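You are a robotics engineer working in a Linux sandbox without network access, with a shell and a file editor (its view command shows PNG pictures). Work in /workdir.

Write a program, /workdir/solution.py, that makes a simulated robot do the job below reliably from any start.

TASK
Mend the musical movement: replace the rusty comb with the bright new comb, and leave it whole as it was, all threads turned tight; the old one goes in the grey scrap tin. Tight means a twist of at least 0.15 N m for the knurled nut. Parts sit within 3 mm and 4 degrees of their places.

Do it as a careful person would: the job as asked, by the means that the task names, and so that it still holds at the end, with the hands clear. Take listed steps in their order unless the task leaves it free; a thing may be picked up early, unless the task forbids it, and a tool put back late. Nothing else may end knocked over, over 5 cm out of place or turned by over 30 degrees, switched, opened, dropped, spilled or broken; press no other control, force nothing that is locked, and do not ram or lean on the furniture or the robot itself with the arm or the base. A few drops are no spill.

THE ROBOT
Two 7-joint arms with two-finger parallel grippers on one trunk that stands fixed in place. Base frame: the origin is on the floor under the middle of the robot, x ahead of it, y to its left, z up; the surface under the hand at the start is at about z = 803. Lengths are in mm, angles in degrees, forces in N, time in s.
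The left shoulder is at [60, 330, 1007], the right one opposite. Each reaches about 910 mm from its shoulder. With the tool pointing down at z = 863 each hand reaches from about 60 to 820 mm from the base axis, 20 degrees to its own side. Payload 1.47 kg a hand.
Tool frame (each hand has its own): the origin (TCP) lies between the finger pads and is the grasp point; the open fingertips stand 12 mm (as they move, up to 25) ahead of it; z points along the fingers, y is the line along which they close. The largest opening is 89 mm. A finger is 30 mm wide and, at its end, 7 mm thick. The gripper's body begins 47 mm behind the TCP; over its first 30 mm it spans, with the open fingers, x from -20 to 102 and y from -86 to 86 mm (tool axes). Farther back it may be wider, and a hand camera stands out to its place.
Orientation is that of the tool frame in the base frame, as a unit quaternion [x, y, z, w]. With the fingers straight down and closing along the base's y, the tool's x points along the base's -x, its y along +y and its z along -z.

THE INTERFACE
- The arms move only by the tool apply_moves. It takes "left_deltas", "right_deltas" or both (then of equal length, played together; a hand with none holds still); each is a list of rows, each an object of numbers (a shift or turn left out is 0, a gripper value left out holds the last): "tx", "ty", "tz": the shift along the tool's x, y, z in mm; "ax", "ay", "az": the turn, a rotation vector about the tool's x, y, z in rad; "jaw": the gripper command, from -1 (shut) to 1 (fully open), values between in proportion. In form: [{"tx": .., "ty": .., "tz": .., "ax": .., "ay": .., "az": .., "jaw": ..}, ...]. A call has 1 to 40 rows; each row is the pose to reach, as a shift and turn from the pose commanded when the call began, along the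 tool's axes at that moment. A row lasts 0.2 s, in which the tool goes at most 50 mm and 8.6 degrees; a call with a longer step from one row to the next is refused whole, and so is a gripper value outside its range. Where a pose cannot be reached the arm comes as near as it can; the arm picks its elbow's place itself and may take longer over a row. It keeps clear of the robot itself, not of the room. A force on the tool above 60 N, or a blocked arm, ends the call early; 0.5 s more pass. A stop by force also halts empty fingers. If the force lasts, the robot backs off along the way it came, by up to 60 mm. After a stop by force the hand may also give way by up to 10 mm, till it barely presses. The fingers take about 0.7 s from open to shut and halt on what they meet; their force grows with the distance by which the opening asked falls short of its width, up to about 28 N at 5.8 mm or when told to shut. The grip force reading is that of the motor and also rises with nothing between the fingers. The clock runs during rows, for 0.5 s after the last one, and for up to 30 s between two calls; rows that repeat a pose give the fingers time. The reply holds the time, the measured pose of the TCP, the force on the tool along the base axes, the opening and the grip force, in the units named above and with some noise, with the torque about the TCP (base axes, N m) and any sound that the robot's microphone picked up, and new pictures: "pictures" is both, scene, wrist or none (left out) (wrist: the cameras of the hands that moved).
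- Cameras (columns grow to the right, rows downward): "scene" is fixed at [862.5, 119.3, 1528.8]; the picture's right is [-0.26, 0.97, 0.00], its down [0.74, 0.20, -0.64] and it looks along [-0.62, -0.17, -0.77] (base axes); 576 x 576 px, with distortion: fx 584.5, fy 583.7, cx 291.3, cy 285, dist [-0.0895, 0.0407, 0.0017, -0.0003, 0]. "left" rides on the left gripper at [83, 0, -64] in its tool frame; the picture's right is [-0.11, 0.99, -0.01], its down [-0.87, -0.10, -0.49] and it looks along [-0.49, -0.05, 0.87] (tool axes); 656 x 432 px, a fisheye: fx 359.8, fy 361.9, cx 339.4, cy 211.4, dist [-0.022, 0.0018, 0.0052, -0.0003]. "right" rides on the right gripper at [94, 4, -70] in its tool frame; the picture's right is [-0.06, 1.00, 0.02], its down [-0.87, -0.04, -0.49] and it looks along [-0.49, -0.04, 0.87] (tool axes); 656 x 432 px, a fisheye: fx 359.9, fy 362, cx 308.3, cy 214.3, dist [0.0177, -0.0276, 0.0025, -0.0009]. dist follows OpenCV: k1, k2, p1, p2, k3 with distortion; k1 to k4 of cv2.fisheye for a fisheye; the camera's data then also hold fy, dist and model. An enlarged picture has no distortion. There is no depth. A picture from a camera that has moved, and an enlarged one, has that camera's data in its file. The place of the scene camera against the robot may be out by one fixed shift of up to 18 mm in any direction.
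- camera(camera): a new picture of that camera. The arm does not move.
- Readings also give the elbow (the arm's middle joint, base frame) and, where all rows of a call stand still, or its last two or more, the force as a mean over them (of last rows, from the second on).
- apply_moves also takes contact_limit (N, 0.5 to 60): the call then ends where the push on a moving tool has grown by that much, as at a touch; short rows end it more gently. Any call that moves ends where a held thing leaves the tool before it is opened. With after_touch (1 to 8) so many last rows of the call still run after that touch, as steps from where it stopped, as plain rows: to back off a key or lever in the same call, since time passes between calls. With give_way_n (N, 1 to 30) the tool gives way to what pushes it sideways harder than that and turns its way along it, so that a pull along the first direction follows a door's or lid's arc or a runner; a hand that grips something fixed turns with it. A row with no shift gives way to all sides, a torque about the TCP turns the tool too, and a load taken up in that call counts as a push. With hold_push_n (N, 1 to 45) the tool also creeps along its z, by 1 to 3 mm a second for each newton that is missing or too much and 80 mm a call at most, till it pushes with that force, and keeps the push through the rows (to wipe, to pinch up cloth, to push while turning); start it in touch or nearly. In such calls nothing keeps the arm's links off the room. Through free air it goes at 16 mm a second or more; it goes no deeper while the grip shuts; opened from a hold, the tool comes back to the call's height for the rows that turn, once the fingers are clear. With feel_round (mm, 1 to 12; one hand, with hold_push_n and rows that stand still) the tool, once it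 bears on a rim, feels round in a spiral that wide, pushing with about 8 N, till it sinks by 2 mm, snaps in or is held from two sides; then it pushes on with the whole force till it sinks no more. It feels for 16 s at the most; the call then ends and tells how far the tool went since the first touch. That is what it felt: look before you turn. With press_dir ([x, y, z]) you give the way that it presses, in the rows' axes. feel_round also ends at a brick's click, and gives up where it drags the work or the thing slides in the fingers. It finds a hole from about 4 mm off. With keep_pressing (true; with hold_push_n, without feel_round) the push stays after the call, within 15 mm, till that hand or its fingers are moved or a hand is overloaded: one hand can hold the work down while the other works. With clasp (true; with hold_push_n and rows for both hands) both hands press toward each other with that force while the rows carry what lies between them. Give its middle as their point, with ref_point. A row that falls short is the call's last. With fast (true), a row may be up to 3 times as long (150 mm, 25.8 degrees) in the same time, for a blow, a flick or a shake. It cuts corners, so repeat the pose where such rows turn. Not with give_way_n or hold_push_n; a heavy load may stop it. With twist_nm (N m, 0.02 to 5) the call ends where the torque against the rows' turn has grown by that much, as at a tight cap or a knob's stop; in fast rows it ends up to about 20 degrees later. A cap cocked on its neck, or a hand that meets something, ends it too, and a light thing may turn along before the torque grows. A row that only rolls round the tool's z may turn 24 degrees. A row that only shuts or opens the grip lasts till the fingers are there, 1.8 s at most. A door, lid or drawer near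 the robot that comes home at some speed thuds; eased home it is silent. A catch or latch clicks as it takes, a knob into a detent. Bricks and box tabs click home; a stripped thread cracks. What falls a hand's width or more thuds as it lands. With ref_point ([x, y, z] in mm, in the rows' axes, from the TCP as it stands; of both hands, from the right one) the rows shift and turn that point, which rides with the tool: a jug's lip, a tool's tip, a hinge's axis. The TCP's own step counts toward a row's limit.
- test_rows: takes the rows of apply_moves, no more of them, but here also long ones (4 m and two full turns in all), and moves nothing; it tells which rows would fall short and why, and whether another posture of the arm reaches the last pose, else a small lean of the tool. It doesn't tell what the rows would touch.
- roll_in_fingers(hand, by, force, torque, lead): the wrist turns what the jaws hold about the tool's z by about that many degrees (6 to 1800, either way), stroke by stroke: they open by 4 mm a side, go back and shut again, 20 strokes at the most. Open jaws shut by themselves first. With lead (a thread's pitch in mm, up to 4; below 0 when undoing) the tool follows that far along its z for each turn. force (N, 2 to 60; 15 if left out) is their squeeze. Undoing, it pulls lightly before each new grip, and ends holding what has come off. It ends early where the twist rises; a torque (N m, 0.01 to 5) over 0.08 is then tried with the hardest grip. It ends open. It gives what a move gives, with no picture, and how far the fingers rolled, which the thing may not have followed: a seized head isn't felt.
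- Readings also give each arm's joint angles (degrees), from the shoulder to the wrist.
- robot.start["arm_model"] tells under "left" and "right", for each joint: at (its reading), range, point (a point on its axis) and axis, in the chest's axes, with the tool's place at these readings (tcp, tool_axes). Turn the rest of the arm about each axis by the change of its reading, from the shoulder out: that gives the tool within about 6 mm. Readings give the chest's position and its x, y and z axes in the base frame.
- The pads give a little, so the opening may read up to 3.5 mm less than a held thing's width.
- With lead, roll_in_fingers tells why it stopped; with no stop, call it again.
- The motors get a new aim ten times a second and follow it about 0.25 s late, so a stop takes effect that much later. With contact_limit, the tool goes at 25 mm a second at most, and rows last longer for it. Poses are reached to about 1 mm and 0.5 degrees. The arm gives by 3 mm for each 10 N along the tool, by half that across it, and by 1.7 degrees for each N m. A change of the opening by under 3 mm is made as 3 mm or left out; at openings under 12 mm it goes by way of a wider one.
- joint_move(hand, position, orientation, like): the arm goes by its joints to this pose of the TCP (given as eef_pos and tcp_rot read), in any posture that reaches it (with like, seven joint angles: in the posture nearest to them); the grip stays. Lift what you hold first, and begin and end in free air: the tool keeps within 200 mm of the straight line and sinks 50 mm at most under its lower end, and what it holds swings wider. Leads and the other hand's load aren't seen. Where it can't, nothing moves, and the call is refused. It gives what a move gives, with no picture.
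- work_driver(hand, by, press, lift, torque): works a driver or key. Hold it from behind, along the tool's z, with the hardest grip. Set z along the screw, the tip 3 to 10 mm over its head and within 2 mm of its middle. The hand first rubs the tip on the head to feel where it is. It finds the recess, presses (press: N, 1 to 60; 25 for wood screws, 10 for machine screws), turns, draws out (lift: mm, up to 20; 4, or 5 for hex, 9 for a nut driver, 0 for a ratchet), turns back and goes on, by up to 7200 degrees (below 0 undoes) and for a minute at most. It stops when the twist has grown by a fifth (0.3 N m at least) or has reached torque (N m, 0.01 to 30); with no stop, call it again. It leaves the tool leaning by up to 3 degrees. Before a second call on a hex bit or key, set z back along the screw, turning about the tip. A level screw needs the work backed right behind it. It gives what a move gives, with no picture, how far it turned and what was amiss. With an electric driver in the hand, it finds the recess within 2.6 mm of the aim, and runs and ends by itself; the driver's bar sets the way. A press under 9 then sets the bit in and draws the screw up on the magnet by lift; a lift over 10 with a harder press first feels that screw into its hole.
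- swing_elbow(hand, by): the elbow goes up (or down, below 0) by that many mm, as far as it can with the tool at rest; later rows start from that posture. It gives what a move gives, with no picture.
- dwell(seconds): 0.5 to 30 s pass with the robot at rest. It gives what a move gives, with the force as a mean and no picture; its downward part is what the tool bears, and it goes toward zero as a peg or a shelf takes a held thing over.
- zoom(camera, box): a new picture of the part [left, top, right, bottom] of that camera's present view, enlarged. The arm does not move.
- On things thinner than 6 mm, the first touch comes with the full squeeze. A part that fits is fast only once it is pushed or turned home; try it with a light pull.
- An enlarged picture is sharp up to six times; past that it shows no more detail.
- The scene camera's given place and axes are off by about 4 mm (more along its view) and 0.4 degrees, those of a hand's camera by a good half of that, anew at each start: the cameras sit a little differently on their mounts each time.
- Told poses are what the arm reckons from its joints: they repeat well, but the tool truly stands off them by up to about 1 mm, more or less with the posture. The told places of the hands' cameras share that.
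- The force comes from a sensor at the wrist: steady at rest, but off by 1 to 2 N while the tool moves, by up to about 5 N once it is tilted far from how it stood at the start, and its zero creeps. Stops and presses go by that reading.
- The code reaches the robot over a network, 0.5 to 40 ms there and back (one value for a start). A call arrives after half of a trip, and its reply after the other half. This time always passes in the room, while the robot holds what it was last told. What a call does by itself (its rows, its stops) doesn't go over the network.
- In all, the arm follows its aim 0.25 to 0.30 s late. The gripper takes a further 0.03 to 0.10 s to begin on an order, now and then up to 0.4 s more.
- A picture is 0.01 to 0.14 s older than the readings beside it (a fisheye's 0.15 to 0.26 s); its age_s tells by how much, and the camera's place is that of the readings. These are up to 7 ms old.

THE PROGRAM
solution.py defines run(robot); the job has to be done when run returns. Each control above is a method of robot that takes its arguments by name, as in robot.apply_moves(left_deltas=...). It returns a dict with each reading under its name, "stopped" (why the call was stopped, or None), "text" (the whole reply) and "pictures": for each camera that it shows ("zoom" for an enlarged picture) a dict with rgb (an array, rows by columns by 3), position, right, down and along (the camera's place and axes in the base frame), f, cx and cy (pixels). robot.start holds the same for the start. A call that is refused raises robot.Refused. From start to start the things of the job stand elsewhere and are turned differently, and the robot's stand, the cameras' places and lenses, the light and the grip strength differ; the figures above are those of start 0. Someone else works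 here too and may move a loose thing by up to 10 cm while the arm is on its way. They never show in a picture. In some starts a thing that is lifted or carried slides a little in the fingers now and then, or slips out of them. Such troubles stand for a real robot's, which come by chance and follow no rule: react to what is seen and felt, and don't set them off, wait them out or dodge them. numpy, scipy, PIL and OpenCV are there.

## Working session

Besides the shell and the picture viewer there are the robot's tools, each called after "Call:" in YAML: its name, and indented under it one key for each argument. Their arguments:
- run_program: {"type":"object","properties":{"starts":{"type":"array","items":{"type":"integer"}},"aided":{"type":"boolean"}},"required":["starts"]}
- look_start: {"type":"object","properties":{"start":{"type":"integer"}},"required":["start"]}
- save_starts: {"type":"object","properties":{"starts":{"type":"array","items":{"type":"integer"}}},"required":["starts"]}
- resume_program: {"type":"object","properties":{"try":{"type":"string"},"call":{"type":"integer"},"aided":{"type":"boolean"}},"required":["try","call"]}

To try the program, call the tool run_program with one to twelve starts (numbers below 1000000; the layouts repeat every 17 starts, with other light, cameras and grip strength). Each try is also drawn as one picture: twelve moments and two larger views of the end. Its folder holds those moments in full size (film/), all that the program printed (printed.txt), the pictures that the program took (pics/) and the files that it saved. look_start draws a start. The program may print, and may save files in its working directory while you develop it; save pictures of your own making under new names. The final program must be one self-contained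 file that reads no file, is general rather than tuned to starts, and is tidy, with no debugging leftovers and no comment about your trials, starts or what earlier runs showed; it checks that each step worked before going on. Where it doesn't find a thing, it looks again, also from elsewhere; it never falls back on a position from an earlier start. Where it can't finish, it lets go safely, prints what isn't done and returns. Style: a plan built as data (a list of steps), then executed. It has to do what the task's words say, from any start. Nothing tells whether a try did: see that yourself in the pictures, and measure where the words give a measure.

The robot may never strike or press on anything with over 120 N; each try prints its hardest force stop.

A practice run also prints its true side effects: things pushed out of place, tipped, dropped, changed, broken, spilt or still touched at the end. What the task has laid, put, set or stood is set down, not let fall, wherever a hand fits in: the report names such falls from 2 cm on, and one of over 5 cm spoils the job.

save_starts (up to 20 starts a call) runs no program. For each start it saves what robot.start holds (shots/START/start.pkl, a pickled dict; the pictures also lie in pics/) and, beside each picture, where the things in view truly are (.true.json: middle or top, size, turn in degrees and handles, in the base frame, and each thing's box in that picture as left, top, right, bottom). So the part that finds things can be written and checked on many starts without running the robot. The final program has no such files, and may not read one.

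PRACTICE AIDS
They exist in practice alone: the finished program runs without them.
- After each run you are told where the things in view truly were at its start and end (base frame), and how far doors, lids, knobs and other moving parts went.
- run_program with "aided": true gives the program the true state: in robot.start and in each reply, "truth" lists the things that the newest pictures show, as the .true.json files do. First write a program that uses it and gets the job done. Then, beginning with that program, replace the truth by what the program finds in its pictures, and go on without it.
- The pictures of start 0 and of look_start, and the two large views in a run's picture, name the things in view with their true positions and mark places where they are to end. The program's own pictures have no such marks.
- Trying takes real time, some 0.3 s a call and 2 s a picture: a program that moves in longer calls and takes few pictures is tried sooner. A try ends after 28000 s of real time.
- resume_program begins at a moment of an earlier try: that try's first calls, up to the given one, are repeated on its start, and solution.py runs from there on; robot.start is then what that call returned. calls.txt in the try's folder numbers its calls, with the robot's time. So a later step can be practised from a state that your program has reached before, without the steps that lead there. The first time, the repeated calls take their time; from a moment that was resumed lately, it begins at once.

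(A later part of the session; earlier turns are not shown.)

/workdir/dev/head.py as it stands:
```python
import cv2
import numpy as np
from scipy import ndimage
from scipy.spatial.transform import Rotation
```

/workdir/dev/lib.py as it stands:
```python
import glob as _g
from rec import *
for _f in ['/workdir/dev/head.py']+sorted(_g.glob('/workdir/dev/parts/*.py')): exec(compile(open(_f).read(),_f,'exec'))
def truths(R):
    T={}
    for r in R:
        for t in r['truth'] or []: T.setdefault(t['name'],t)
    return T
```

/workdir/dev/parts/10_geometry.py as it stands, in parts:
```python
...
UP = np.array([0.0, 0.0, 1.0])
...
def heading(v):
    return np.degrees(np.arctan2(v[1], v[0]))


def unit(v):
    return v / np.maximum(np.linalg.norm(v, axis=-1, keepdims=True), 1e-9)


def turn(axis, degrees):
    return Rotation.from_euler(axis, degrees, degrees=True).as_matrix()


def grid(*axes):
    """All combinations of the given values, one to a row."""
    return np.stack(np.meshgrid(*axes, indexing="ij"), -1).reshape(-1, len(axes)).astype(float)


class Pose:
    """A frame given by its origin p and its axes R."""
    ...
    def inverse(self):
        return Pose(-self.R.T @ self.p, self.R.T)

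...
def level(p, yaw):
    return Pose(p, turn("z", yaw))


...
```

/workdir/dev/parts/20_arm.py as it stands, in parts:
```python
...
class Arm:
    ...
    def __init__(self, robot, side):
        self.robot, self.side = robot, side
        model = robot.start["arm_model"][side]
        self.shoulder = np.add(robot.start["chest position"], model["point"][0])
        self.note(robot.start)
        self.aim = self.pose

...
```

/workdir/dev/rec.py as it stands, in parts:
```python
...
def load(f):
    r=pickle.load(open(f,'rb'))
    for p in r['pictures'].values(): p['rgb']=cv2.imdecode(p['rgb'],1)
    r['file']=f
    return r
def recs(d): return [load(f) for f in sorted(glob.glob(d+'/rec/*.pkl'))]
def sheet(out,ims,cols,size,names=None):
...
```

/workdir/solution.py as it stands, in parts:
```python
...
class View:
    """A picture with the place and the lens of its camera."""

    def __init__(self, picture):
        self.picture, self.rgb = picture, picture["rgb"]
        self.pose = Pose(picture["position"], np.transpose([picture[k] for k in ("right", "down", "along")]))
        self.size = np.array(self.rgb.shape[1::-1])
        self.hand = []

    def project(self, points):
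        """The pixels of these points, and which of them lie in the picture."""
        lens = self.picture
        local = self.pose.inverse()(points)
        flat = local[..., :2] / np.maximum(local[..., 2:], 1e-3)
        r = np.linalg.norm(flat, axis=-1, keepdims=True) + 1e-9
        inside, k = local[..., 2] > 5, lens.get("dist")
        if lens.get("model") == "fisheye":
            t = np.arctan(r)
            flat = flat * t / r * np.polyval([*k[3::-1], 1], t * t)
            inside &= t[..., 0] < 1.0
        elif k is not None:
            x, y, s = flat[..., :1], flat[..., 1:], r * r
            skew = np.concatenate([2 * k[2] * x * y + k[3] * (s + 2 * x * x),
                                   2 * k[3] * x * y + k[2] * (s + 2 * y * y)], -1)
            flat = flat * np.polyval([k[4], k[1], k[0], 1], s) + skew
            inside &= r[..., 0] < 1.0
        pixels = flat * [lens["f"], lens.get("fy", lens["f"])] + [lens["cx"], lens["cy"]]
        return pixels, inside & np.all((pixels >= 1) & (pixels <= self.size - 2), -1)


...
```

View /workdir/dev/v.png

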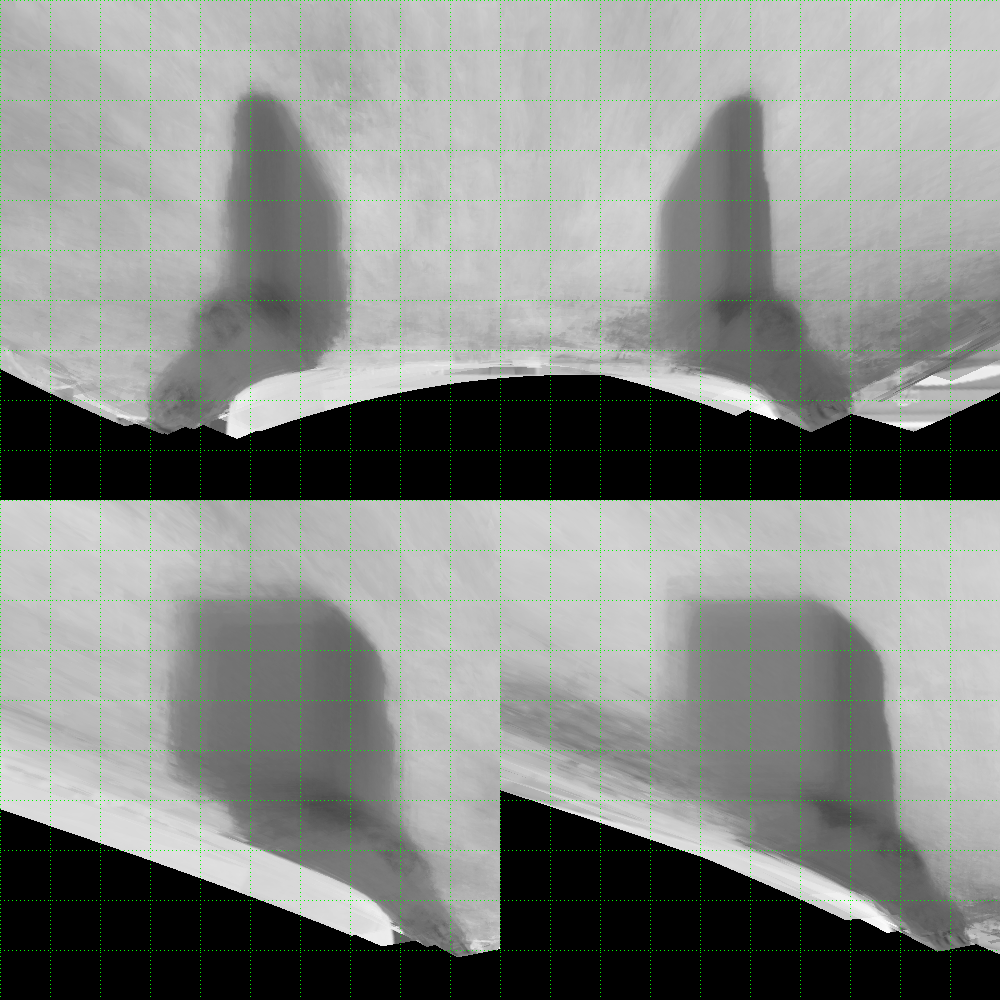

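```bash
cd /workdir && cat > dev/parts/30_camera.py <<'E'


# ----------------------------------------------------------------- pictures

class View:
    """A picture with the place and the lens of its camera."""

    def __init__(self, picture, shift=(0, 0, 0), hand=()):
        self.picture, self.rgb, self.hand = picture, picture["rgb"], list(hand)
        axes = np.transpose([picture[k] for k in ("right", "down", "along")])
        self.pose = Pose(np.add(picture["position"], shift), Rotation.from_matrix(axes).as_matrix())
        self.size = np.array(self.rgb.shape[1::-1])
        self.shade = cv2.GaussianBlur(self.rgb.astype(np.float32), (0, 0), 0.8) / float(np.median(self.rgb) + 5)

    def project(self, points):
        """The pixels of these points, and which of them lie in the picture."""
        lens = self.picture
        local = self.pose.inverse()(points)
        flat = local[..., :2] / np.maximum(local[..., 2:], 1e-3)
        r = np.linalg.norm(flat, axis=-1, keepdims=True) + 1e-9
        inside, k = local[..., 2] > 5, lens.get("dist")
        if lens.get("model") == "fisheye":
            t = np.arctan(r)
            flat = flat * t / r * np.polyval([*k[3::-1], 1], t * t)
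            inside &= t[..., 0] < 1.0
        elif k is not None:
            x, y, s = flat[..., :1], flat[..., 1:], r * r
            skew = np.concatenate([2 * k[2] * x * y + k[3] * (s + 2 * x * x),
                                   2 * k[3] * x * y + k[2] * (s + 2 * y * y)], -1)
            flat = flat * np.polyval([k[4], k[1], k[0], 1], s) + skew
            inside &= r[..., 0] < 1.0
        pixels = flat * [lens["f"], lens.get("fy", lens["f"])] + [lens["cx"], lens["cy"]]
        return np.clip(pixels, -1e4, 1e4), inside & np.all((pixels >= 2) & (pixels <= self.size - 3), -1)

    def sees(self, points, solids=()):
        """Which points lie in the picture, hidden neither by the hand nor by these boxes."""
        seen = self.project(points)[1]
        for frame, box in [*self.hand, *solids]:
            eye = frame.inverse()(self.pose.p)
            ray = frame.inverse()(points) - eye + 1e-9
            a, b = (box[0] - eye) / ray, (box[1] - eye) / ray
            enters, leaves = np.minimum(a, b).max(-1), np.maximum(a, b).min(-1)
            seen &= ~((enters < leaves) & (enters > 0) & ((1 - enters) * np.linalg.norm(ray, axis=-1) > 2.5))
        return seen

    def pixel_size(self, point):
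        return np.linalg.norm(point - self.pose.p) / self.picture["f"]

    def colours(self, points, blur=0.0):
        """The colours at a table of points, as shares of the picture's brightness."""
        image = cv2.GaussianBlur(self.shade, (0, 0), blur) if blur > 0.5 else self.shade
        pixels = self.project(points)[0].astype(np.float32)
        return cv2.remap(image, pixels, None, cv2.INTER_LINEAR, borderMode=cv2.BORDER_REPLICATE)

    def edges_near(self, edges, reach):
        """For each piece of edge: the spot of the picture's edge beside it, its normal and its clearness."""
        ends = self.project(edges)[0]
        normal = unit(ends[:, 1] - ends[:, 0])[:, ::-1] * [1, -1]
        steps = np.arange(-np.ceil(reach) - 1.5, np.ceil(reach) + 1.6, 0.5)
        profile = 0
        for share in (-0.7, 0, 0.7):
            middle = ends.mean(1) + share * (ends[:, 1] - ends[:, 0])
            probes = (middle[:, None] + steps[:, None] * normal[:, None]).astype(np.float32)
            profile = profile + cv2.remap(self.shade, probes, None, cv2.INTER_CUBIC,
                                          borderMode=cv2.BORDER_REPLICATE) / 3
        slope = np.linalg.norm((profile[:, 2:] - profile[:, :-2]) / (profile.mean(1, keepdims=True) + 0.25), axis=-1)
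        before, here, after, steps = slope[:, :-2], slope[:, 1:-1], slope[:, 2:], steps[2:-2]
        peaks = here * ((here >= before) & (here > after))
        best = np.arange(len(edges)), np.argmax(np.sqrt(peaks) * np.exp(-0.5 * (steps / reach) ** 2), 1)
        fine = 0.25 * (after[best] - before[best]) / np.maximum(2 * here[best] - before[best] - after[best], 1e-6)
        spots = ends.mean(1) + (steps[best[1]] + np.clip(fine, -0.5, 0.5))[:, None] * normal
        return spots, normal, peaks[best] ** 2 / (peaks[best] ** 2 + 0.05 ** 2)


def fit_edges(sights, spread, reaches=(1.6, 1.0, 0.6, 0.6)):
    """Finds the values with which a model's edges lie on those of the pictures.

    sights(values) lists a view, edges and the boxes that may hide them; spread tells how
    far from zero each value may well be. Gives the values and the share of edges that fit.
    """
    spread = np.array(spread, float)
    values = np.zeros(len(spread))
    for reach in reaches:
        targets = []
        for index, (view, edges, solids) in enumerate(sights(values * spread)):
            seen = view.sees(edges.mean(1), solids)
            if seen.sum() >= 0.2 * len(edges):
                size = view.pixel_size(edges.mean((0, 1)))
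                targets.append((index, seen, max(0.7, 0.25 / size),
                                *view.edges_near(edges[seen], max(reach / size, 2 * reach, 1.5))))
        if not targets:
            return values * spread, 0.0

        def misses(trial):
            now = sights(trial * spread)
            return np.concatenate([np.sum((now[i][0].project(now[i][1][seen].mean(1))[0] - spots) * normal, 1) / slack
                                   for i, seen, slack, spots, normal, _ in targets])

        clear, miss = np.concatenate([t[-1] for t in targets]), misses(values)
        slopes = np.transpose([(misses(values + 0.02 * d) - miss) / 0.02 for d in np.eye(len(values))])
        change = np.zeros(len(values))
        for width in (6, 3, 2, 1, 1):
            weighted = slopes.T * clear / (1 + ((miss + slopes @ change) / (1.5 * width)) ** 2) ** 2
            change = -np.linalg.solve(weighted @ slopes + 4 * np.eye(len(values)), weighted @ miss + 4 * values)
        values = values + change
    return values * spread, float(np.mean(clear * np.exp(-0.25 * misses(values) ** 2)))


def match_edges(view, edges, guess, radius, yaws, cell, count=1):
    """The best shifts and turns, in the plane of the guess, for edges that lie in level layers."""
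    steps = int(radius / cell) + 1
    margin = int(np.linalg.norm(edges[..., :2], axis=-1).max() / cell) + 2
    axis = np.arange(-steps - margin, steps + margin + 1) * cell
    heights, layer_of = np.unique(edges[:, 0, 2].round(2), return_inverse=True)
    ways, layers = np.arange(16) * 2 * np.pi / 16, []
    for z in heights:
        points = guess(grid(axis, axis, [z])).reshape(len(axis), len(axis), 3)
        flat = np.log(view.colours(points, 0.5 * cell / view.pixel_size(guess.p)) + 0.25)
        gx, gy = (cv2.Sobel(flat, -1, *order) / 8 for order in ((0, 1), (1, 0)))
        weight = (view.sees(points) / ((gx * gx + gy * gy).sum(-1) + 0.06 ** 2)).astype(np.float32)
        c, s = (cv2.GaussianBlur(g.sum(-1) * weight, (0, 0), 0.7) for g in (gy * gy - gx * gx, -2 * gx * gy))
        layers.append([c * float(np.cos(way)) + s * float(np.sin(way)) for way in ways])
    side = 2 * steps + 1
    best, best_yaw = np.full((side, side), -np.inf), np.zeros((side, side))
    for yaw in yaws:
        turned = edges @ turn("z", yaw).T
        cells = np.round(turned.mean(1)[:, :2] / cell).astype(int) + margin
        bins = np.round(heading((turned[:, 1] - turned[:, 0]).T) / 180 * len(ways)).astype(int) % len(ways)
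        total = np.zeros((side, side), np.float32)
        for (i, j), layer, way in zip(cells, layer_of, bins):
            total += layers[layer][way][i:i + side, j:j + side]
        best_yaw[total > best] = yaw
        best = np.maximum(best, total)
    tops = sorted(np.argwhere(best == ndimage.maximum_filter(best, 5)).tolist(), key=lambda ij: -best[tuple(ij)])
    return [(best[i, j] / len(edges), guess @ level([(i - steps) * cell, (j - steps) * cell, 0], best_yaw[i, j]))
            for i, j in tops[:count]]


def segment(a, b, pitch=3.0):
    """Short pieces of edge from a to b."""
    a, b = np.array(a, float), np.array(b, float)
    count = max(1, round(np.linalg.norm(b - a) / pitch))
    middles = a + (b - a) * (np.arange(count)[:, None] + 0.5) / count
    return np.stack([middles - 0.25 * unit(b - a), middles + 0.25 * unit(b - a)], 1)


def rectangle(x0, x1, y0, y1, z, pitch=3.0, corner=0.0):
    return np.concatenate([segment([x0 + corner, y, z], [x1 - corner, y, z], pitch) for y in (y0, y1)]
                          + [segment([x, y0 + corner, z], [x, y1 - corner, z], pitch * 0.6) for x in (x0, x1)])


def circle(x, y, z, radius, count):
    angles = np.arange(count)[:, None] * 2 * np.pi / count + np.array([-0.25, 0.25]) / radius
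    return np.stack([x + radius * np.cos(angles), y + radius * np.sin(angles), z + 0 * angles], -1)


def box(x0, x1, y0, y1, z0, z1):
    return np.sort([[x0, y0, z0], [x1, y1, z1]], 0).astype(float)
E
cat >> dev/lib.py <<'E'
def tool(s,side): return Pose(s[side+'_eef_pos'],Rotation.from_quat(s[side+'_tcp_rot']).as_matrix())
def draw(v,edges,solids=(),col=(0,255,0),im=None,k=1):
    if im is None: im=cv2.resize(v.rgb,None,fx=k,fy=k,interpolation=cv2.INTER_CUBIC)
    m=edges.mean(1); ok=v.sees(m,solids)
    for p in v.project(m[ok])[0]: cv2.circle(im,tuple((((p+.5)*k-.5)*16).round().astype(int).tolist()),14,col,-1,cv2.LINE_AA,4)
    return im
E
cat > dev/fing.py <<'E'
from lib import *
P0=np.array([52.3,54.3,11.8,10.2,10.2,-14,-14.])
def fingers(P):
    e=np.concatenate([segment([15,P[0],9],[15,P[1],-24],1.5),segment([15,47.5,P[2]],[15,50.5,P[2]],.5),segment([10,44.4,P[3]],[-10,44.4,P[4]],1.),segment([P[5],44.4,6],[P[6],44.4,-14],1.5)])
    return np.concatenate([e,e*[1,-1,1]])
def calib(vs,P,spread=2.5):
    e=fingers(P); best=None
    cands=grid(*[np.arange(-6,6.1,1.5)]*3)
    return fit_edges(lambda d:[(v,t(e-d),()) for v,t in vs],[spread]*3,(5,3,2,1,.6,.6))
if __name__=='__main__':
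    cams=[]
    for i in list(range(35))+[51,68]:
        s=pickle.load(open(f'/workdir/shots/{i}/start.pkl','rb'))
        for side in('left','right'): cams.append([(View(s['pictures'][side]),tool(s,side))])
    P=P0.copy()
    for it in range(4):
        D=[];Q=[];dP=[]
        for vs in cams:
            d,q=calib(vs,P); D.append(d);Q.append(q)
        D=np.array(D);Q=np.array(Q); good=Q>np.percentile(Q,15); m=D[good].mean(0)
        print('mean',m.round(2),'std',D[good].std(0).round(2),'q',np.percentile(Q,[0,10,50,90]).round(2))
        dp,q=fit_edges(lambda p:[(vs[0][0],vs[0][1](fingers(P+p)-(d-m)),()) for vs,d,g in zip(cams,D,good) if g],[1]*7); P=P+dp; print(P.round(2),q)
    print(np.abs(D).max(0))
    w=np.argsort(Q)[:4]
    sheet('/workdir/dev/v.png',[draw(cams[i][0][0],cams[i][0][1](fingers(P)-D[i]))[170:] for i in w],2,656)
E
cd dev && time python3 fing.py
```

```text
mean [-0.12  0.14 -0.26] std [1.76 1.4  2.75] q [0.54 0.75 0.78 0.83]
[ 52.55  54.26  11.67  10.62  10.57 -13.41 -13.47] 0.8141910853270491
mean [ 0.11  0.1  -0.07] std [1.84 1.39 2.75] q [0.5  0.79 0.84 0.88]
[ 52.45  54.19  11.6   10.7   10.63 -13.48 -13.55] 0.8353893261024585
mean [-0.05  0.08  0.03] std [1.81 1.38 2.74] q [0.5  0.79 0.84 0.89]
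[ 52.49  54.22  11.63  10.67  10.6  -13.42 -13.49] 0.8400834454266309
mean [ 0.    0.08 -0.  ] std [1.81 1.38 2.74] q [0.5  0.79 0.84 0.89]
[ 52.49  54.22  11.63  10.67  10.6  -13.42 -13.49] 0.8399396343392881
[4.30437209 3.26805929 7.88728355]
real	0m6.992s
user	0m6.586s
sys	0m0.370s
```

View /workdir/dev/v.png

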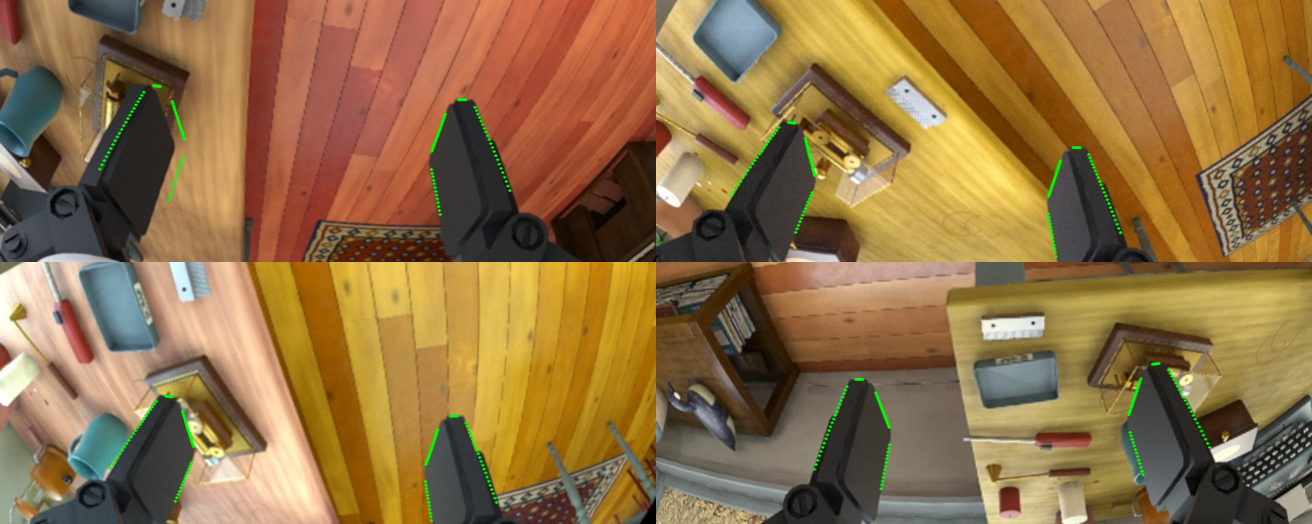

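```bash
cd /workdir/dev && cat > data.py <<'E'
from lib import *
import fing,os
PF=np.array([52.5,54.2,11.6,10.65,10.65,-13.45,-13.45])
def dataset(d):
    R=recs('/workdir/runs/'+d); T=truths(R); D={}
    for side in('left','right'):
        vs=[(View(r['pictures'][side]),tool(r['last'],side)) for r in R if side in r['pictures'] and r['last'][side+'_opening']>88]
        D[side]=fing.calib(vs,PF)[0]
    V={}
    for r in R:
        for c,p in r['pictures'].items():
            if c=='scene': continue
            side=min(D,key=lambda s:np.linalg.norm(p['position']-r['last'][s+'_eef_pos'])); t=tool(r['last'],side)
            v=View(p,t.R@D[side]); v.tool=t; v.side=side; v.opening=r['last'][side+'_opening']; v.rec=r
            if 'hand_boxes' in globals(): v.hand=[(t,b) for b in hand_boxes(v.opening)]
            V.setdefault(r['tag'],[]).append(v)
    return T,V,D
def frame(t): return level(np.r_[t['centre'][:2],t['foot_top_z'][0]],t['yaw'])
def ortho(v,f,hx,hy,z,c,g=10):
    xs=np.arange(-hx,hx,c);ys=np.arange(hy,-hy,-c)
    X=f(grid(xs,ys,[z])).reshape(len(xs),len(ys),3).transpose(1,0,2)
    im=cv2.remap(v.rgb,v.project(X)[0].astype('f4'),None,cv2.INTER_CUBIC)
    for k in range(0,len(xs),round(g/c)): im[::6,k]=(0,255,0)
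    for k in range(0,len(ys),round(g/c)): im[k,::6]=(0,255,0)
    return im
E
cat > /tmp/a.py <<'E'
import sys; sys.path.insert(0,'/workdir/dev')
from data import *
for i in range(4):
    T,V,D=dataset(f'010_start{i}'); side=V['comb'][0].side
    print(i,side,D[side].round(2),[fing.calib([(View(v.picture),v.tool)],PF)[0].round(2) for v in V['survey']])
    for n in ('musical movement','bright new comb','clear dust cover','brass clamp bar','knurled nut','rusty comb'): print('  ',n,T[n]['size'],T[n]['foot_top_z'],end='')
    print()
    if i==1:
        f=frame(T['musical movement']); c=frame(T['bright new comb'])
        ims=[ortho(V['movement'][0],f,110,70,25,.25),ortho(V['movement'][1],f,110,70,25,.25),ortho(V['comb'][0],c,50,30,11,.1),ortho(V['comb'][2],c,50,30,11,.1)]
sheet('/workdir/dev/v.png',ims,2,880)
E
python3 /tmp/a.py
```

```text
0 left [-0.04 -2.21 -0.52] [array([ 0.05, -2.24, -0.45]), array([ 0.01, -2.17, -0.8 ]), array([ 0.12, -2.31, -0.54]), array([-0.37, -2.09, -0.5 ])]
   musical movement [186.0, 118.0, 68.0] [803.0, 871.0]   bright new comb [83.0, 41.0, 11.0] [803.0, 814.0]   clear dust cover [160.0, 94.0, 82.0] [825.0, 906.0]   brass clamp bar [76.0, 15.0, 8.0] [853.0, 861.0]   knurled nut [23.0, 23.0, 13.0] [860.0, 874.0]   rusty comb [83.0, 41.0, 11.0] [842.0, 853.0]
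1 left [-0.6   1.22 -2.33] [array([-0.45,  1.16, -2.16]), array([-0.62,  0.99, -2.22]), array([-0.66,  1.2 , -2.38]), array([-0.66,  1.43, -2.23])]
   musical movement [191.0, 121.0, 70.0] [801.0, 871.0]   bright new comb [86.0, 42.0, 12.0] [801.0, 812.0]   clear dust cover [165.0, 97.0, 84.0] [823.0, 907.0]   brass clamp bar [78.0, 16.0, 8.0] [852.0, 860.0]   knurled nut [23.0, 23.0, 14.0] [860.0, 874.0]   rusty comb [86.0, 42.0, 12.0] [841.0, 852.0]
2 right [-0.64 -0.73 -0.6 ] [array([-0.67, -0.87, -0.45]), array([-0.39, -0.62, -0.37]), array([-0.7 , -0.9 , -0.35]), array([-0.64, -0.55, -1.01])]
   musical movement [182.0, 115.0, 67.0] [806.0, 873.0]   bright new comb [82.0, 40.0, 11.0] [806.0, 817.0]   clear dust cover [157.0, 92.0, 80.0] [827.0, 907.0]   brass clamp bar [74.0, 15.0, 7.0] [855.0, 862.0]   knurled nut [22.0, 22.0, 13.0] [864.0, 877.0]   rusty comb [82.0, 40.0, 11.0] [844.0, 855.0]
3 right [-3.64  0.38  1.87] [array([-3.59,  0.64,  2.07]), array([-3.85,  0.16,  1.65]), array([-3.66,  0.37,  1.87]), array([-3.43,  0.53,  1.65])]
   musical movement [188.0, 119.0, 69.0] [799.0, 868.0]   bright new comb [84.0, 41.0, 11.0] [799.0, 811.0]   clear dust cover [162.0, 95.0, 82.0] [821.0, 903.0]   brass clamp bar [77.0, 15.0, 8.0] [850.0, 858.0]   knurled nut [23.0, 23.0, 13.0] [858.0, 871.0]   rusty comb [84.0, 41.0, 11.0] [838.0, 850.0]
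```

View /workdir/dev/v.png

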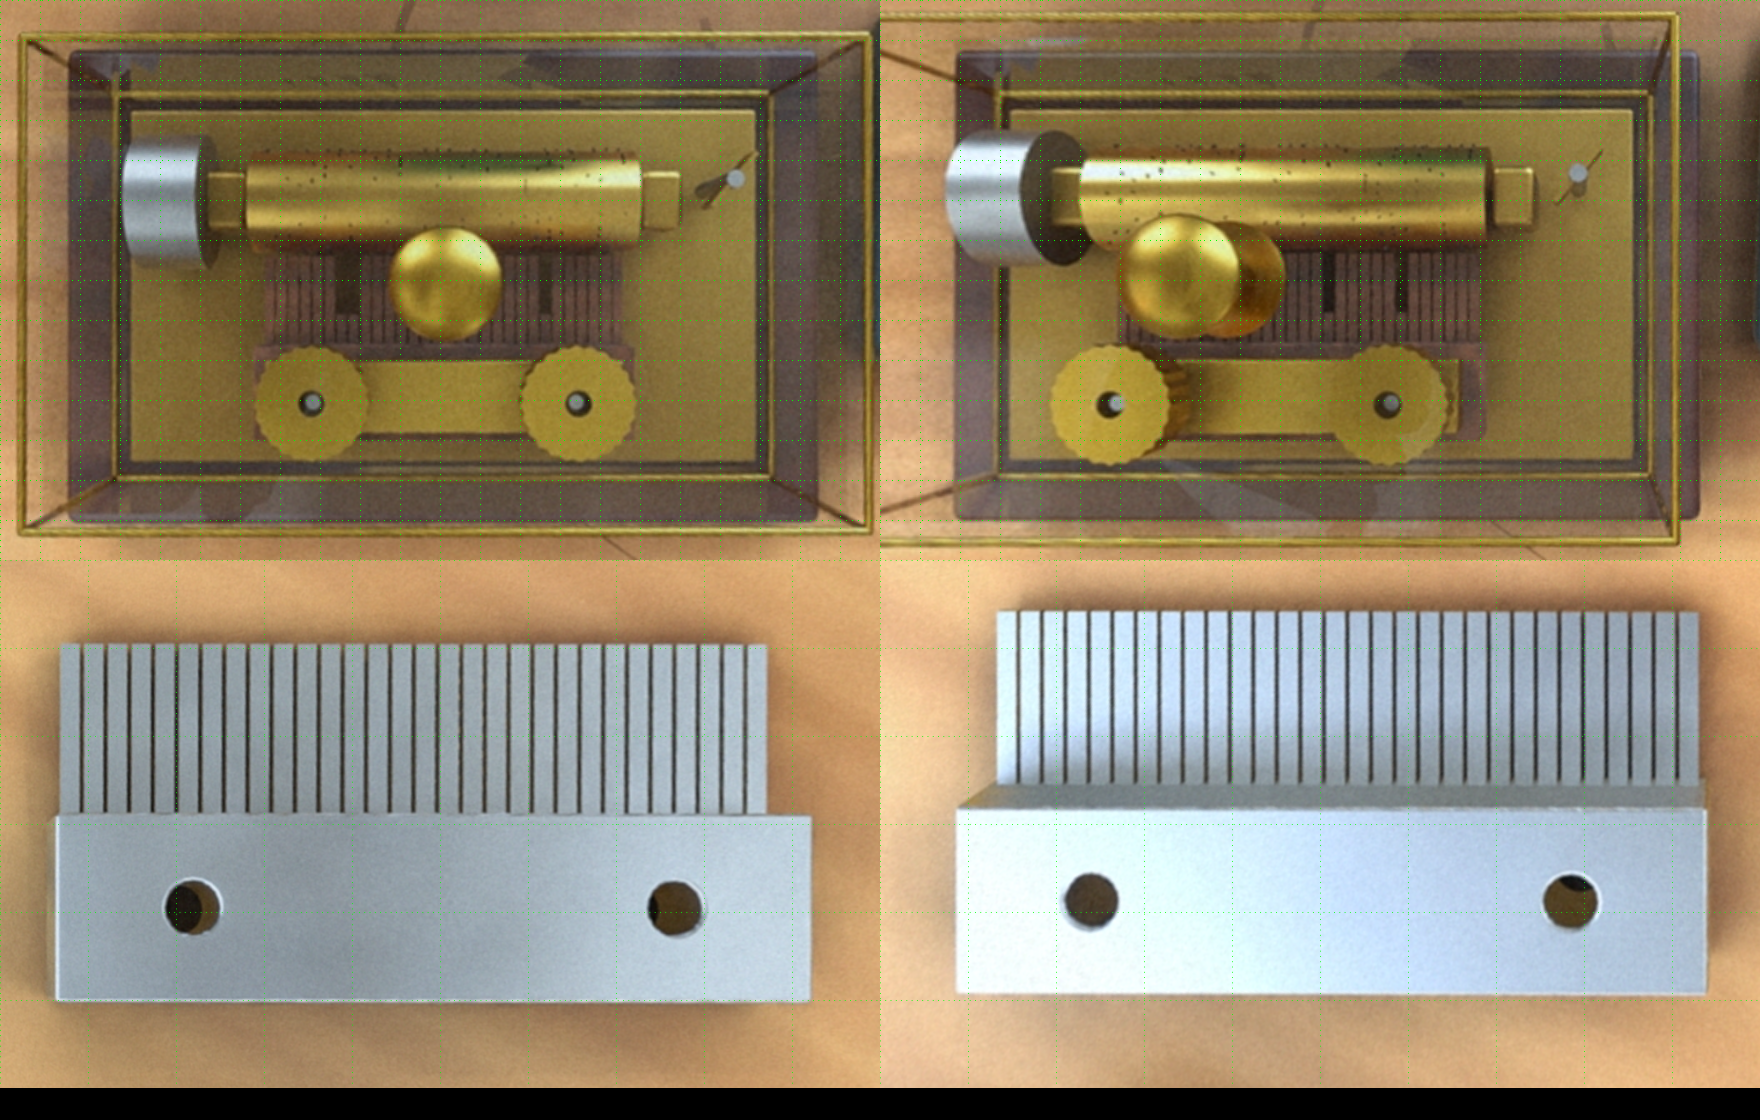

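```bash
cd /workdir/dev && cat > /tmp/a.py <<'E'
import sys; sys.path.insert(0,'/workdir/dev')
from data import *
np.set_printoptions(suppress=True,linewidth=200)
S=[dataset(f'010_start{i}') for i in range(4)]
def scale(T): return (sum(T['musical movement']['size'])+sum(T['clear dust cover']['size']))/(186+118+68+160+94+82)
G0=np.array([41.7,10.25,10.25,11.3,26.6,3.05,40.4,30.4,3.0])
def comb(g): return np.concatenate([rectangle(-g[0],g[0],-g[1],g[2],g[3],corner=1),circle(g[4],0,g[3],g[5],16),circle(-g[4],0,g[3],g[5],16),segment([-39,g[7],g[8]],[39,g[7],g[8]]),segment([g[6],17,g[8]],[g[6],29,g[8]],2),segment([-g[6],17,g[8]],[-g[6],29,g[8]],2)])
def sights(p):
    out=[]
    for k,(T,V,D) in enumerate(S):
        q=p[12+8*k:20+8*k]; f=frame(T['bright new comb'])@level(q[:3]+[0,-10,0],q[3]); e=f(comb(G0+p[3:12])*(scale(T)+q[4]))
        for v in V['comb']:
            c=v.tool.inverse()(v.pose.p); Rr=Rotation.from_rotvec(q[5:8],degrees=True).as_matrix()
            out.append((v,(v.tool@Pose(-p[:3],Rr)@v.tool.inverse())(e),()))
    return out
p,q=fit_edges(sights,[1]*3+[.5,.5,.5,.02,.5,.5,1,1,1]+[1,1,.03,1,.0002,.2,.2,.2]*4,(2.5,1.6,1,.6,.6))
print('gauge',p[:3].round(2),'comb',(G0+p[3:12]).round(2),q); print(p[12:].reshape(4,8).round(3))
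G=G0+p[3:12]
for T,V,D in S:
    f=frame(T['bright new comb'])
    for v in V['comb']:
        r,q=fit_edges(lambda q:[(v,(f@level([q[0],q[1]-10,q[2]],q[3]))(comb(G)*scale(T))-v.tool.R@p[:3],())],[2,2,2,2],(2.5,1.6,1,.6)); print(r.round(2),round(q,2),end=' ')
    print()
E
python3 /tmp/a.py
```

```text
gauge [-0.47 -0.09 -0.83] comb [41.64 10.35 10.36 11.3  26.58  2.99 40.52 30.47  3.52] 0.8996852752417742
[[ 0.117 -0.649 -0.007 -0.183 -0.     0.164  0.128  0.   ]
 [ 0.357  0.138  0.002  0.154  0.    -0.195  0.241  0.16 ]
 [ 0.084  0.964 -0.004 -0.376 -0.    -0.176 -0.167  0.052]
 [ 0.843  0.841  0.008 -0.235  0.     0.113 -0.148 -0.004]]
[-0.28 -0.38 -0.07 -0.06] 0.96 [ 0.08 -0.93 -0.87 -0.22] 0.92 [ 0.48 -0.28 -0.88 -0.2 ] 0.95 
[-0.49  0.44  0.84 -0.12] 0.91 [ 0.17 -0.51  0.2  -0.02] 0.9 [ 0.93  0.58 -0.46 -0.06] 0.92 
[ 0.27  1.55  0.02 -0.43] 0.96 [-0.55  0.76 -0.19 -0.49] 0.96 [ 0.54  0.68 -0.38 -0.47] 0.98 
[ 0.78  1.17  0.38 -0.34] 0.92 [ 0.6   0.68  0.87 -0.26] 0.94 [ 0.77  0.67  1.06 -0.09] 0.89 
```

```bash
cd /workdir/dev && sed -i 's/D\[side\]=fing.calib(vs,PF)\[0\]/D[side]=fing.calib(vs,PF)[0]+[-.4,0,-.4]/' data.py && cat >> data.py <<'E'
def scale(T): return (sum(T['musical movement']['size'])+sum(T['clear dust cover']['size']))/(186+118+68+160+94+82)
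ALL=[f'010_start{i}' for i in range(4)]+[f'011_start{i}' for i in (106,107,109,110,112,114,115,116,117,118)]
np.set_printoptions(suppress=True,linewidth=200)
def oldview(run,n,V0):
    import json
    f=glob.glob(f'/workdir/runs/{run}_start0/pics/{n}_*.png')[0]; j=json.load(open(f[:-4]+'.json')); j['rgb']=cv2.imread(f)[...,::-1].copy()
    ref=V0['comb'][0]; mount=ref.tool.inverse()@View(ref.picture).pose; t=View(j).pose@mount.inverse()
    v=View(j,t.R@ref.tool.R.T@(ref.pose.p-ref.picture['position'])); v.tool=t; return v
E
cat > /tmp/a.py <<'E'
import sys; sys.path.insert(0,'/workdir/dev')
from data import *
S=[]
for d in ALL:
    T,V,D=dataset(d); S.append((T,{k:V[k] for k in ('movement','tin','comb') if k in V},D))
names='px py pz bx by cx cy wire ctop cbot nx ny nr nh bary knobz knobr'.split()
G0=np.array([76,43,24.5,92.5,58.5,79.5,46.5,.9,83,23,26.6,-23,11.1,2.6,7.5,94,9])
def model(g,zs): 
    return np.concatenate([rectangle(-g[0],g[0],-g[1],g[1],g[2],5,2),rectangle(-g[3],g[3],-g[4],g[4],20,8,5)]+[rectangle(-g[5]-w,g[5]+w,-g[6]-w,g[6]+w,z,8,4) for w in(g[7],-g[7]) for z in g[8:10]]
      +[circle(s*g[10],g[11],z,r,16) for s,z in zip((-1,1),zs) for r in g[12:14]]+[segment([-10,g[11]+s*g[14],57.8],[10,g[11]+s*g[14],57.8]) for s in(-1,1)]+[circle(0,0,g[15],g[16],24)])
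n=len(G0)
def sights(p):
    out=[]
    for k,(T,V,D) in enumerate(S):
        q=p[n+6*k:n+6+6*k]; f=frame(T['musical movement'])@level(q[:3],q[3]); e=f(model(G0+p[:n],71.5+q[4:6])*scale(T))
        out+=[(v,e,()) for v in V['movement']]
    return out
sp=np.ones(n); sp[[5,6]]=.05
p,q=fit_edges(sights,list(sp)+[1,1,.5,1,.5,.5]*len(S),(1.6,1.6,1,.6,.6))
print(dict(zip(names,(G0+p[:n]).round(2).tolist())),q); print(p[n:].reshape(-1,6).round(2).T)
ss=sights(p)
ims=[draw(ss[i][0],ss[i][1]) for i in (3,14)]
T,V,D=S[5]; ims.append(ortho(V['tin'][0],frame(T['grey scrap tin']),80,80,T['grey scrap tin']['size'][2],.25)); print(T['grey scrap tin']['size'])
ims+=[oldview('007',k,S[0][1]).rgb for k in (131,144)]+[oldview('002',glob.glob('/workdir/runs/002_start0/pics/*zoom*.png')[0].split('/')[-1][:3],S[0][1]).rgb]
sheet('/workdir/dev/v.png',ims,3,600)
E
python3 /tmp/a.py
```

```text
{'px': 75.73, 'py': 42.53, 'pz': 25.46, 'bx': 92.93, 'by': 58.69, 'cx': 79.52, 'cy': 46.54, 'wire': 0.01, 'ctop': 81.77, 'cbot': 23.72, 'nx': 26.61, 'ny': -23.89, 'nr': 11.3, 'nh': 2.63, 'bary': 7.6, 'knobz': 94.12, 'knobr': 10.09} 0.8081284226450498
[[ 0.58  0.03  0.73 -0.36 -0.57  0.1  -0.74 -0.02  0.95 -1.06 -0.76 -1.    0.89 -0.78]
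 [ 0.06 -1.1   0.63 -1.48  0.25  0.51  0.89  0.67  0.57 -0.01  0.71  0.87  0.06  0.87]
 [-1.37 -0.43 -0.5   0.18 -0.02  0.89 -0.3   0.27 -0.11  1.21  0.43  0.84  0.33 -0.62]
 [-0.48 -0.06  0.23 -0.07  0.77  0.45  0.33 -0.02  0.5  -0.28 -0.25  0.47  0.28  0.61]
 [-0.38 -0.02  0.26 -0.17  0.06  0.21  0.04 -0.06  0.19 -0.06 -0.02  0.14  0.01  0.02]
 [-0.32  0.14 -0.38 -0.07  0.22  0.12  0.08  0.14  0.12  0.22  0.11  0.04 -0.03  0.25]]
[132.0, 99.0, 22.0]
```

View /workdir/dev/v.png

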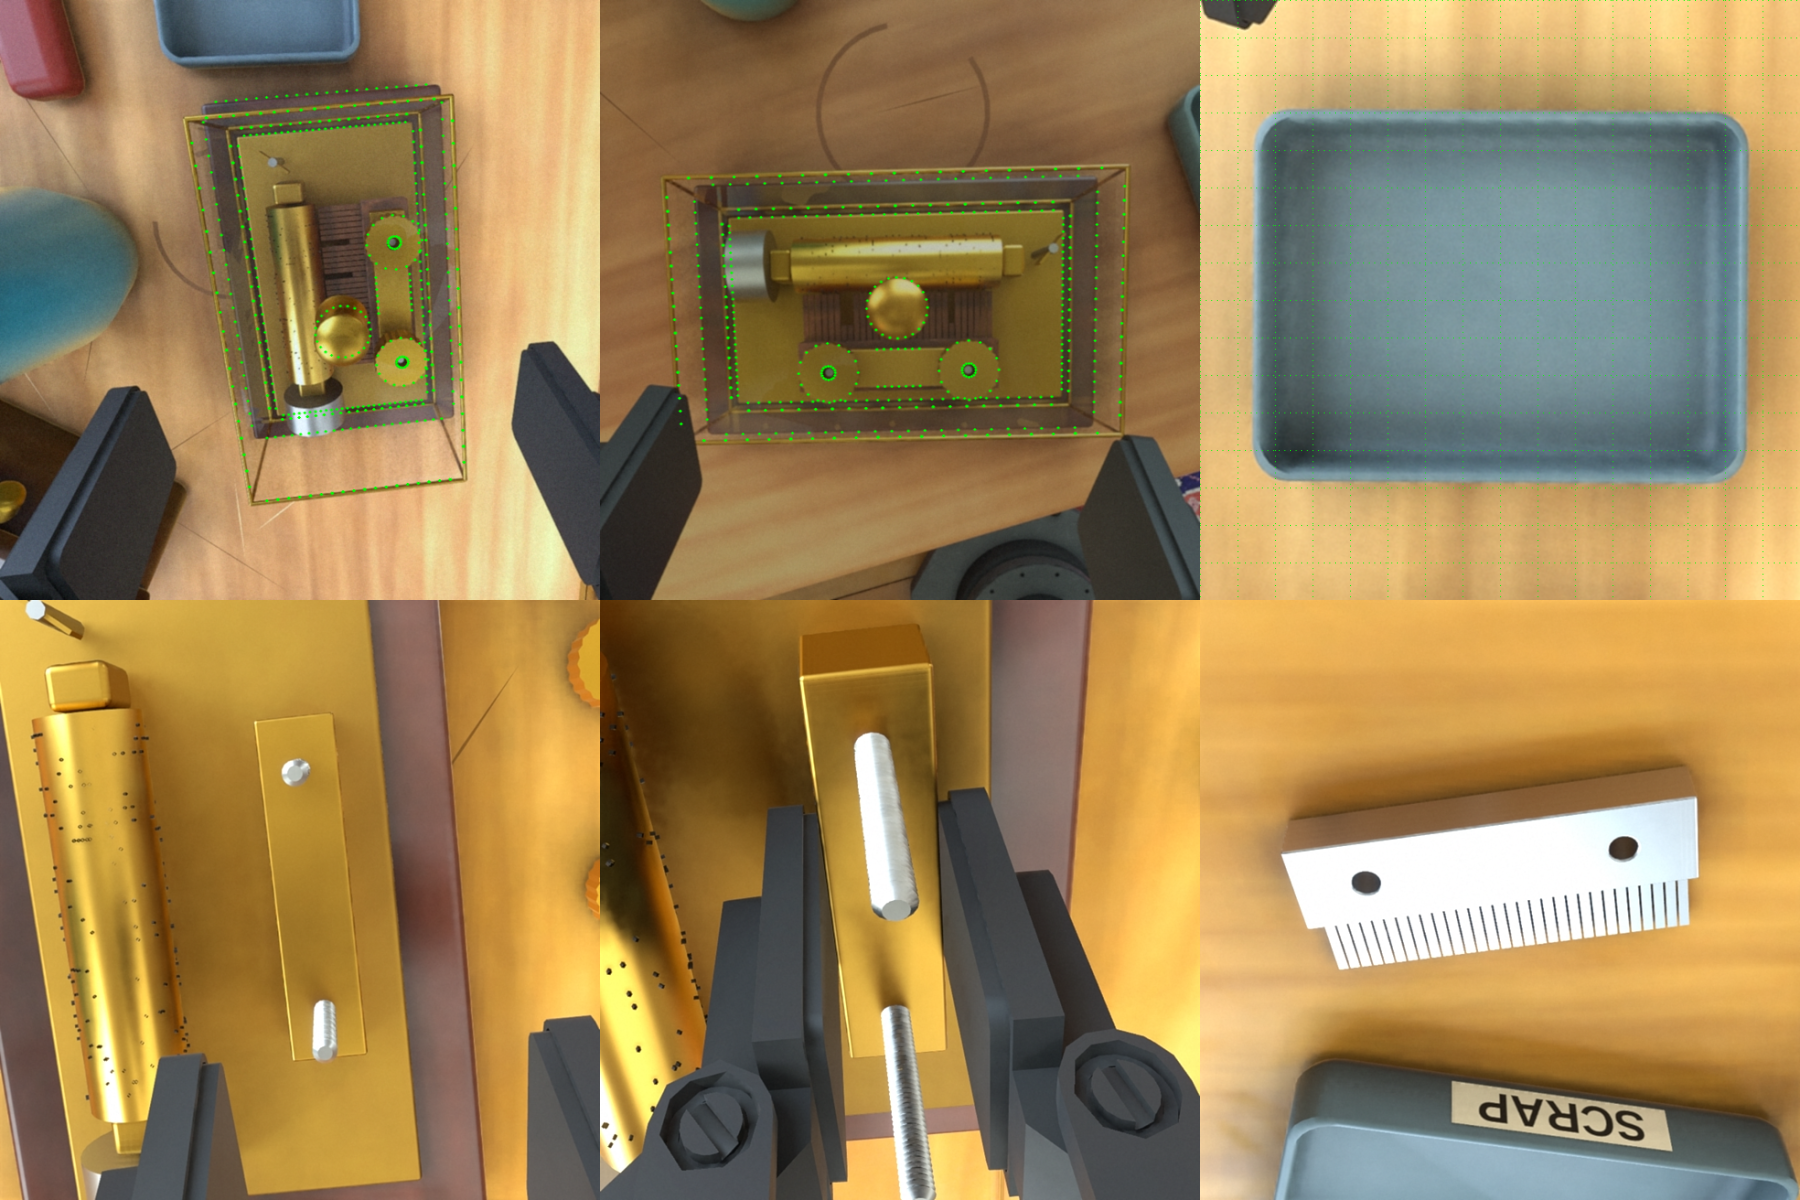

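```bash
cd /workdir/dev
cat > /tmp/a.py <<'E'
import sys; sys.path.insert(0,'/workdir/dev')
from data import *
T,V,D=dataset('010_start0')
vs=[oldview('007',k,V) for k in (131,135,144)]
f=frame(T['musical movement'])
pl=np.concatenate([rectangle(-75.8,75.8,-42.6,42.6,25.3,3,2),rectangle(-92.9,92.9,-58.7,58.7,20,6,5)])
sc,f=match_edges(vs[0],pl,f,25,np.arange(-12,12,.5),.7)[0]; print(sc,f.p,f.yaw)
G0=np.array([41.7,9,39,-23.7,26.6,2.5,68,1.6,-23.7])
def model(g,eye):
    e=[pl,rectangle(-g[0],g[0],g[3]-g[1],g[3]+g[1],g[2],2,1)]
    for s in(-1,1):
        c=np.array([s*g[4],g[8],0]); n=unit(np.cross(UP,eye-c))*g[5]
        e+=[circle(c[0],c[1],g[6],g[7],8)]+[segment(c+k*n+42*UP,c+k*n+65*UP,1.5) for k in(-1,1) if np.linalg.norm((eye-c)[:2])>30]
    return np.concatenate(e)
def sights(p):
    F=f@level(p[:3],p[3]); return [(v,F(model(G0+p[4:],F.inverse()(v.pose.p))),()) for v in vs]
p,q=fit_edges(sights,[1]*13,(2,1.6,1,.6,.6)); print(p[:4].round(2),(G0+p[4:]).round(2),q)
ims=[draw(*s) for s in sights(p)]
v=V['fingers'][0]
for v in V['fingers']+V['survey'][:1]:
    X=v.tool(grid([15],np.arange(-75,75,.25),np.arange(50,-100,-.25)).reshape(600,600,3).transpose(1,0,2))
    im=cv2.remap((np.sqrt(v.rgb/255)*255).astype('u1'),v.project(X)[0].astype('f4'),None,1)
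    for k in range(0,600,40): im[k,::5]=(0,255,0); im[::5,(k+20)]=(0,255,0)
    ims.append(im)
sheet('/workdir/dev/v.png',ims,3,560)
E
python3 /tmp/a.py
```

```text
0.38332725973690257 [543.  31. 803.] -136.0
[-0.01 -0.04 -1.16 -0.33] [ 41.36   8.14  40.74 -23.82  26.73   2.3   68.27   1.41 -23.82] 0.7063131937899454
```

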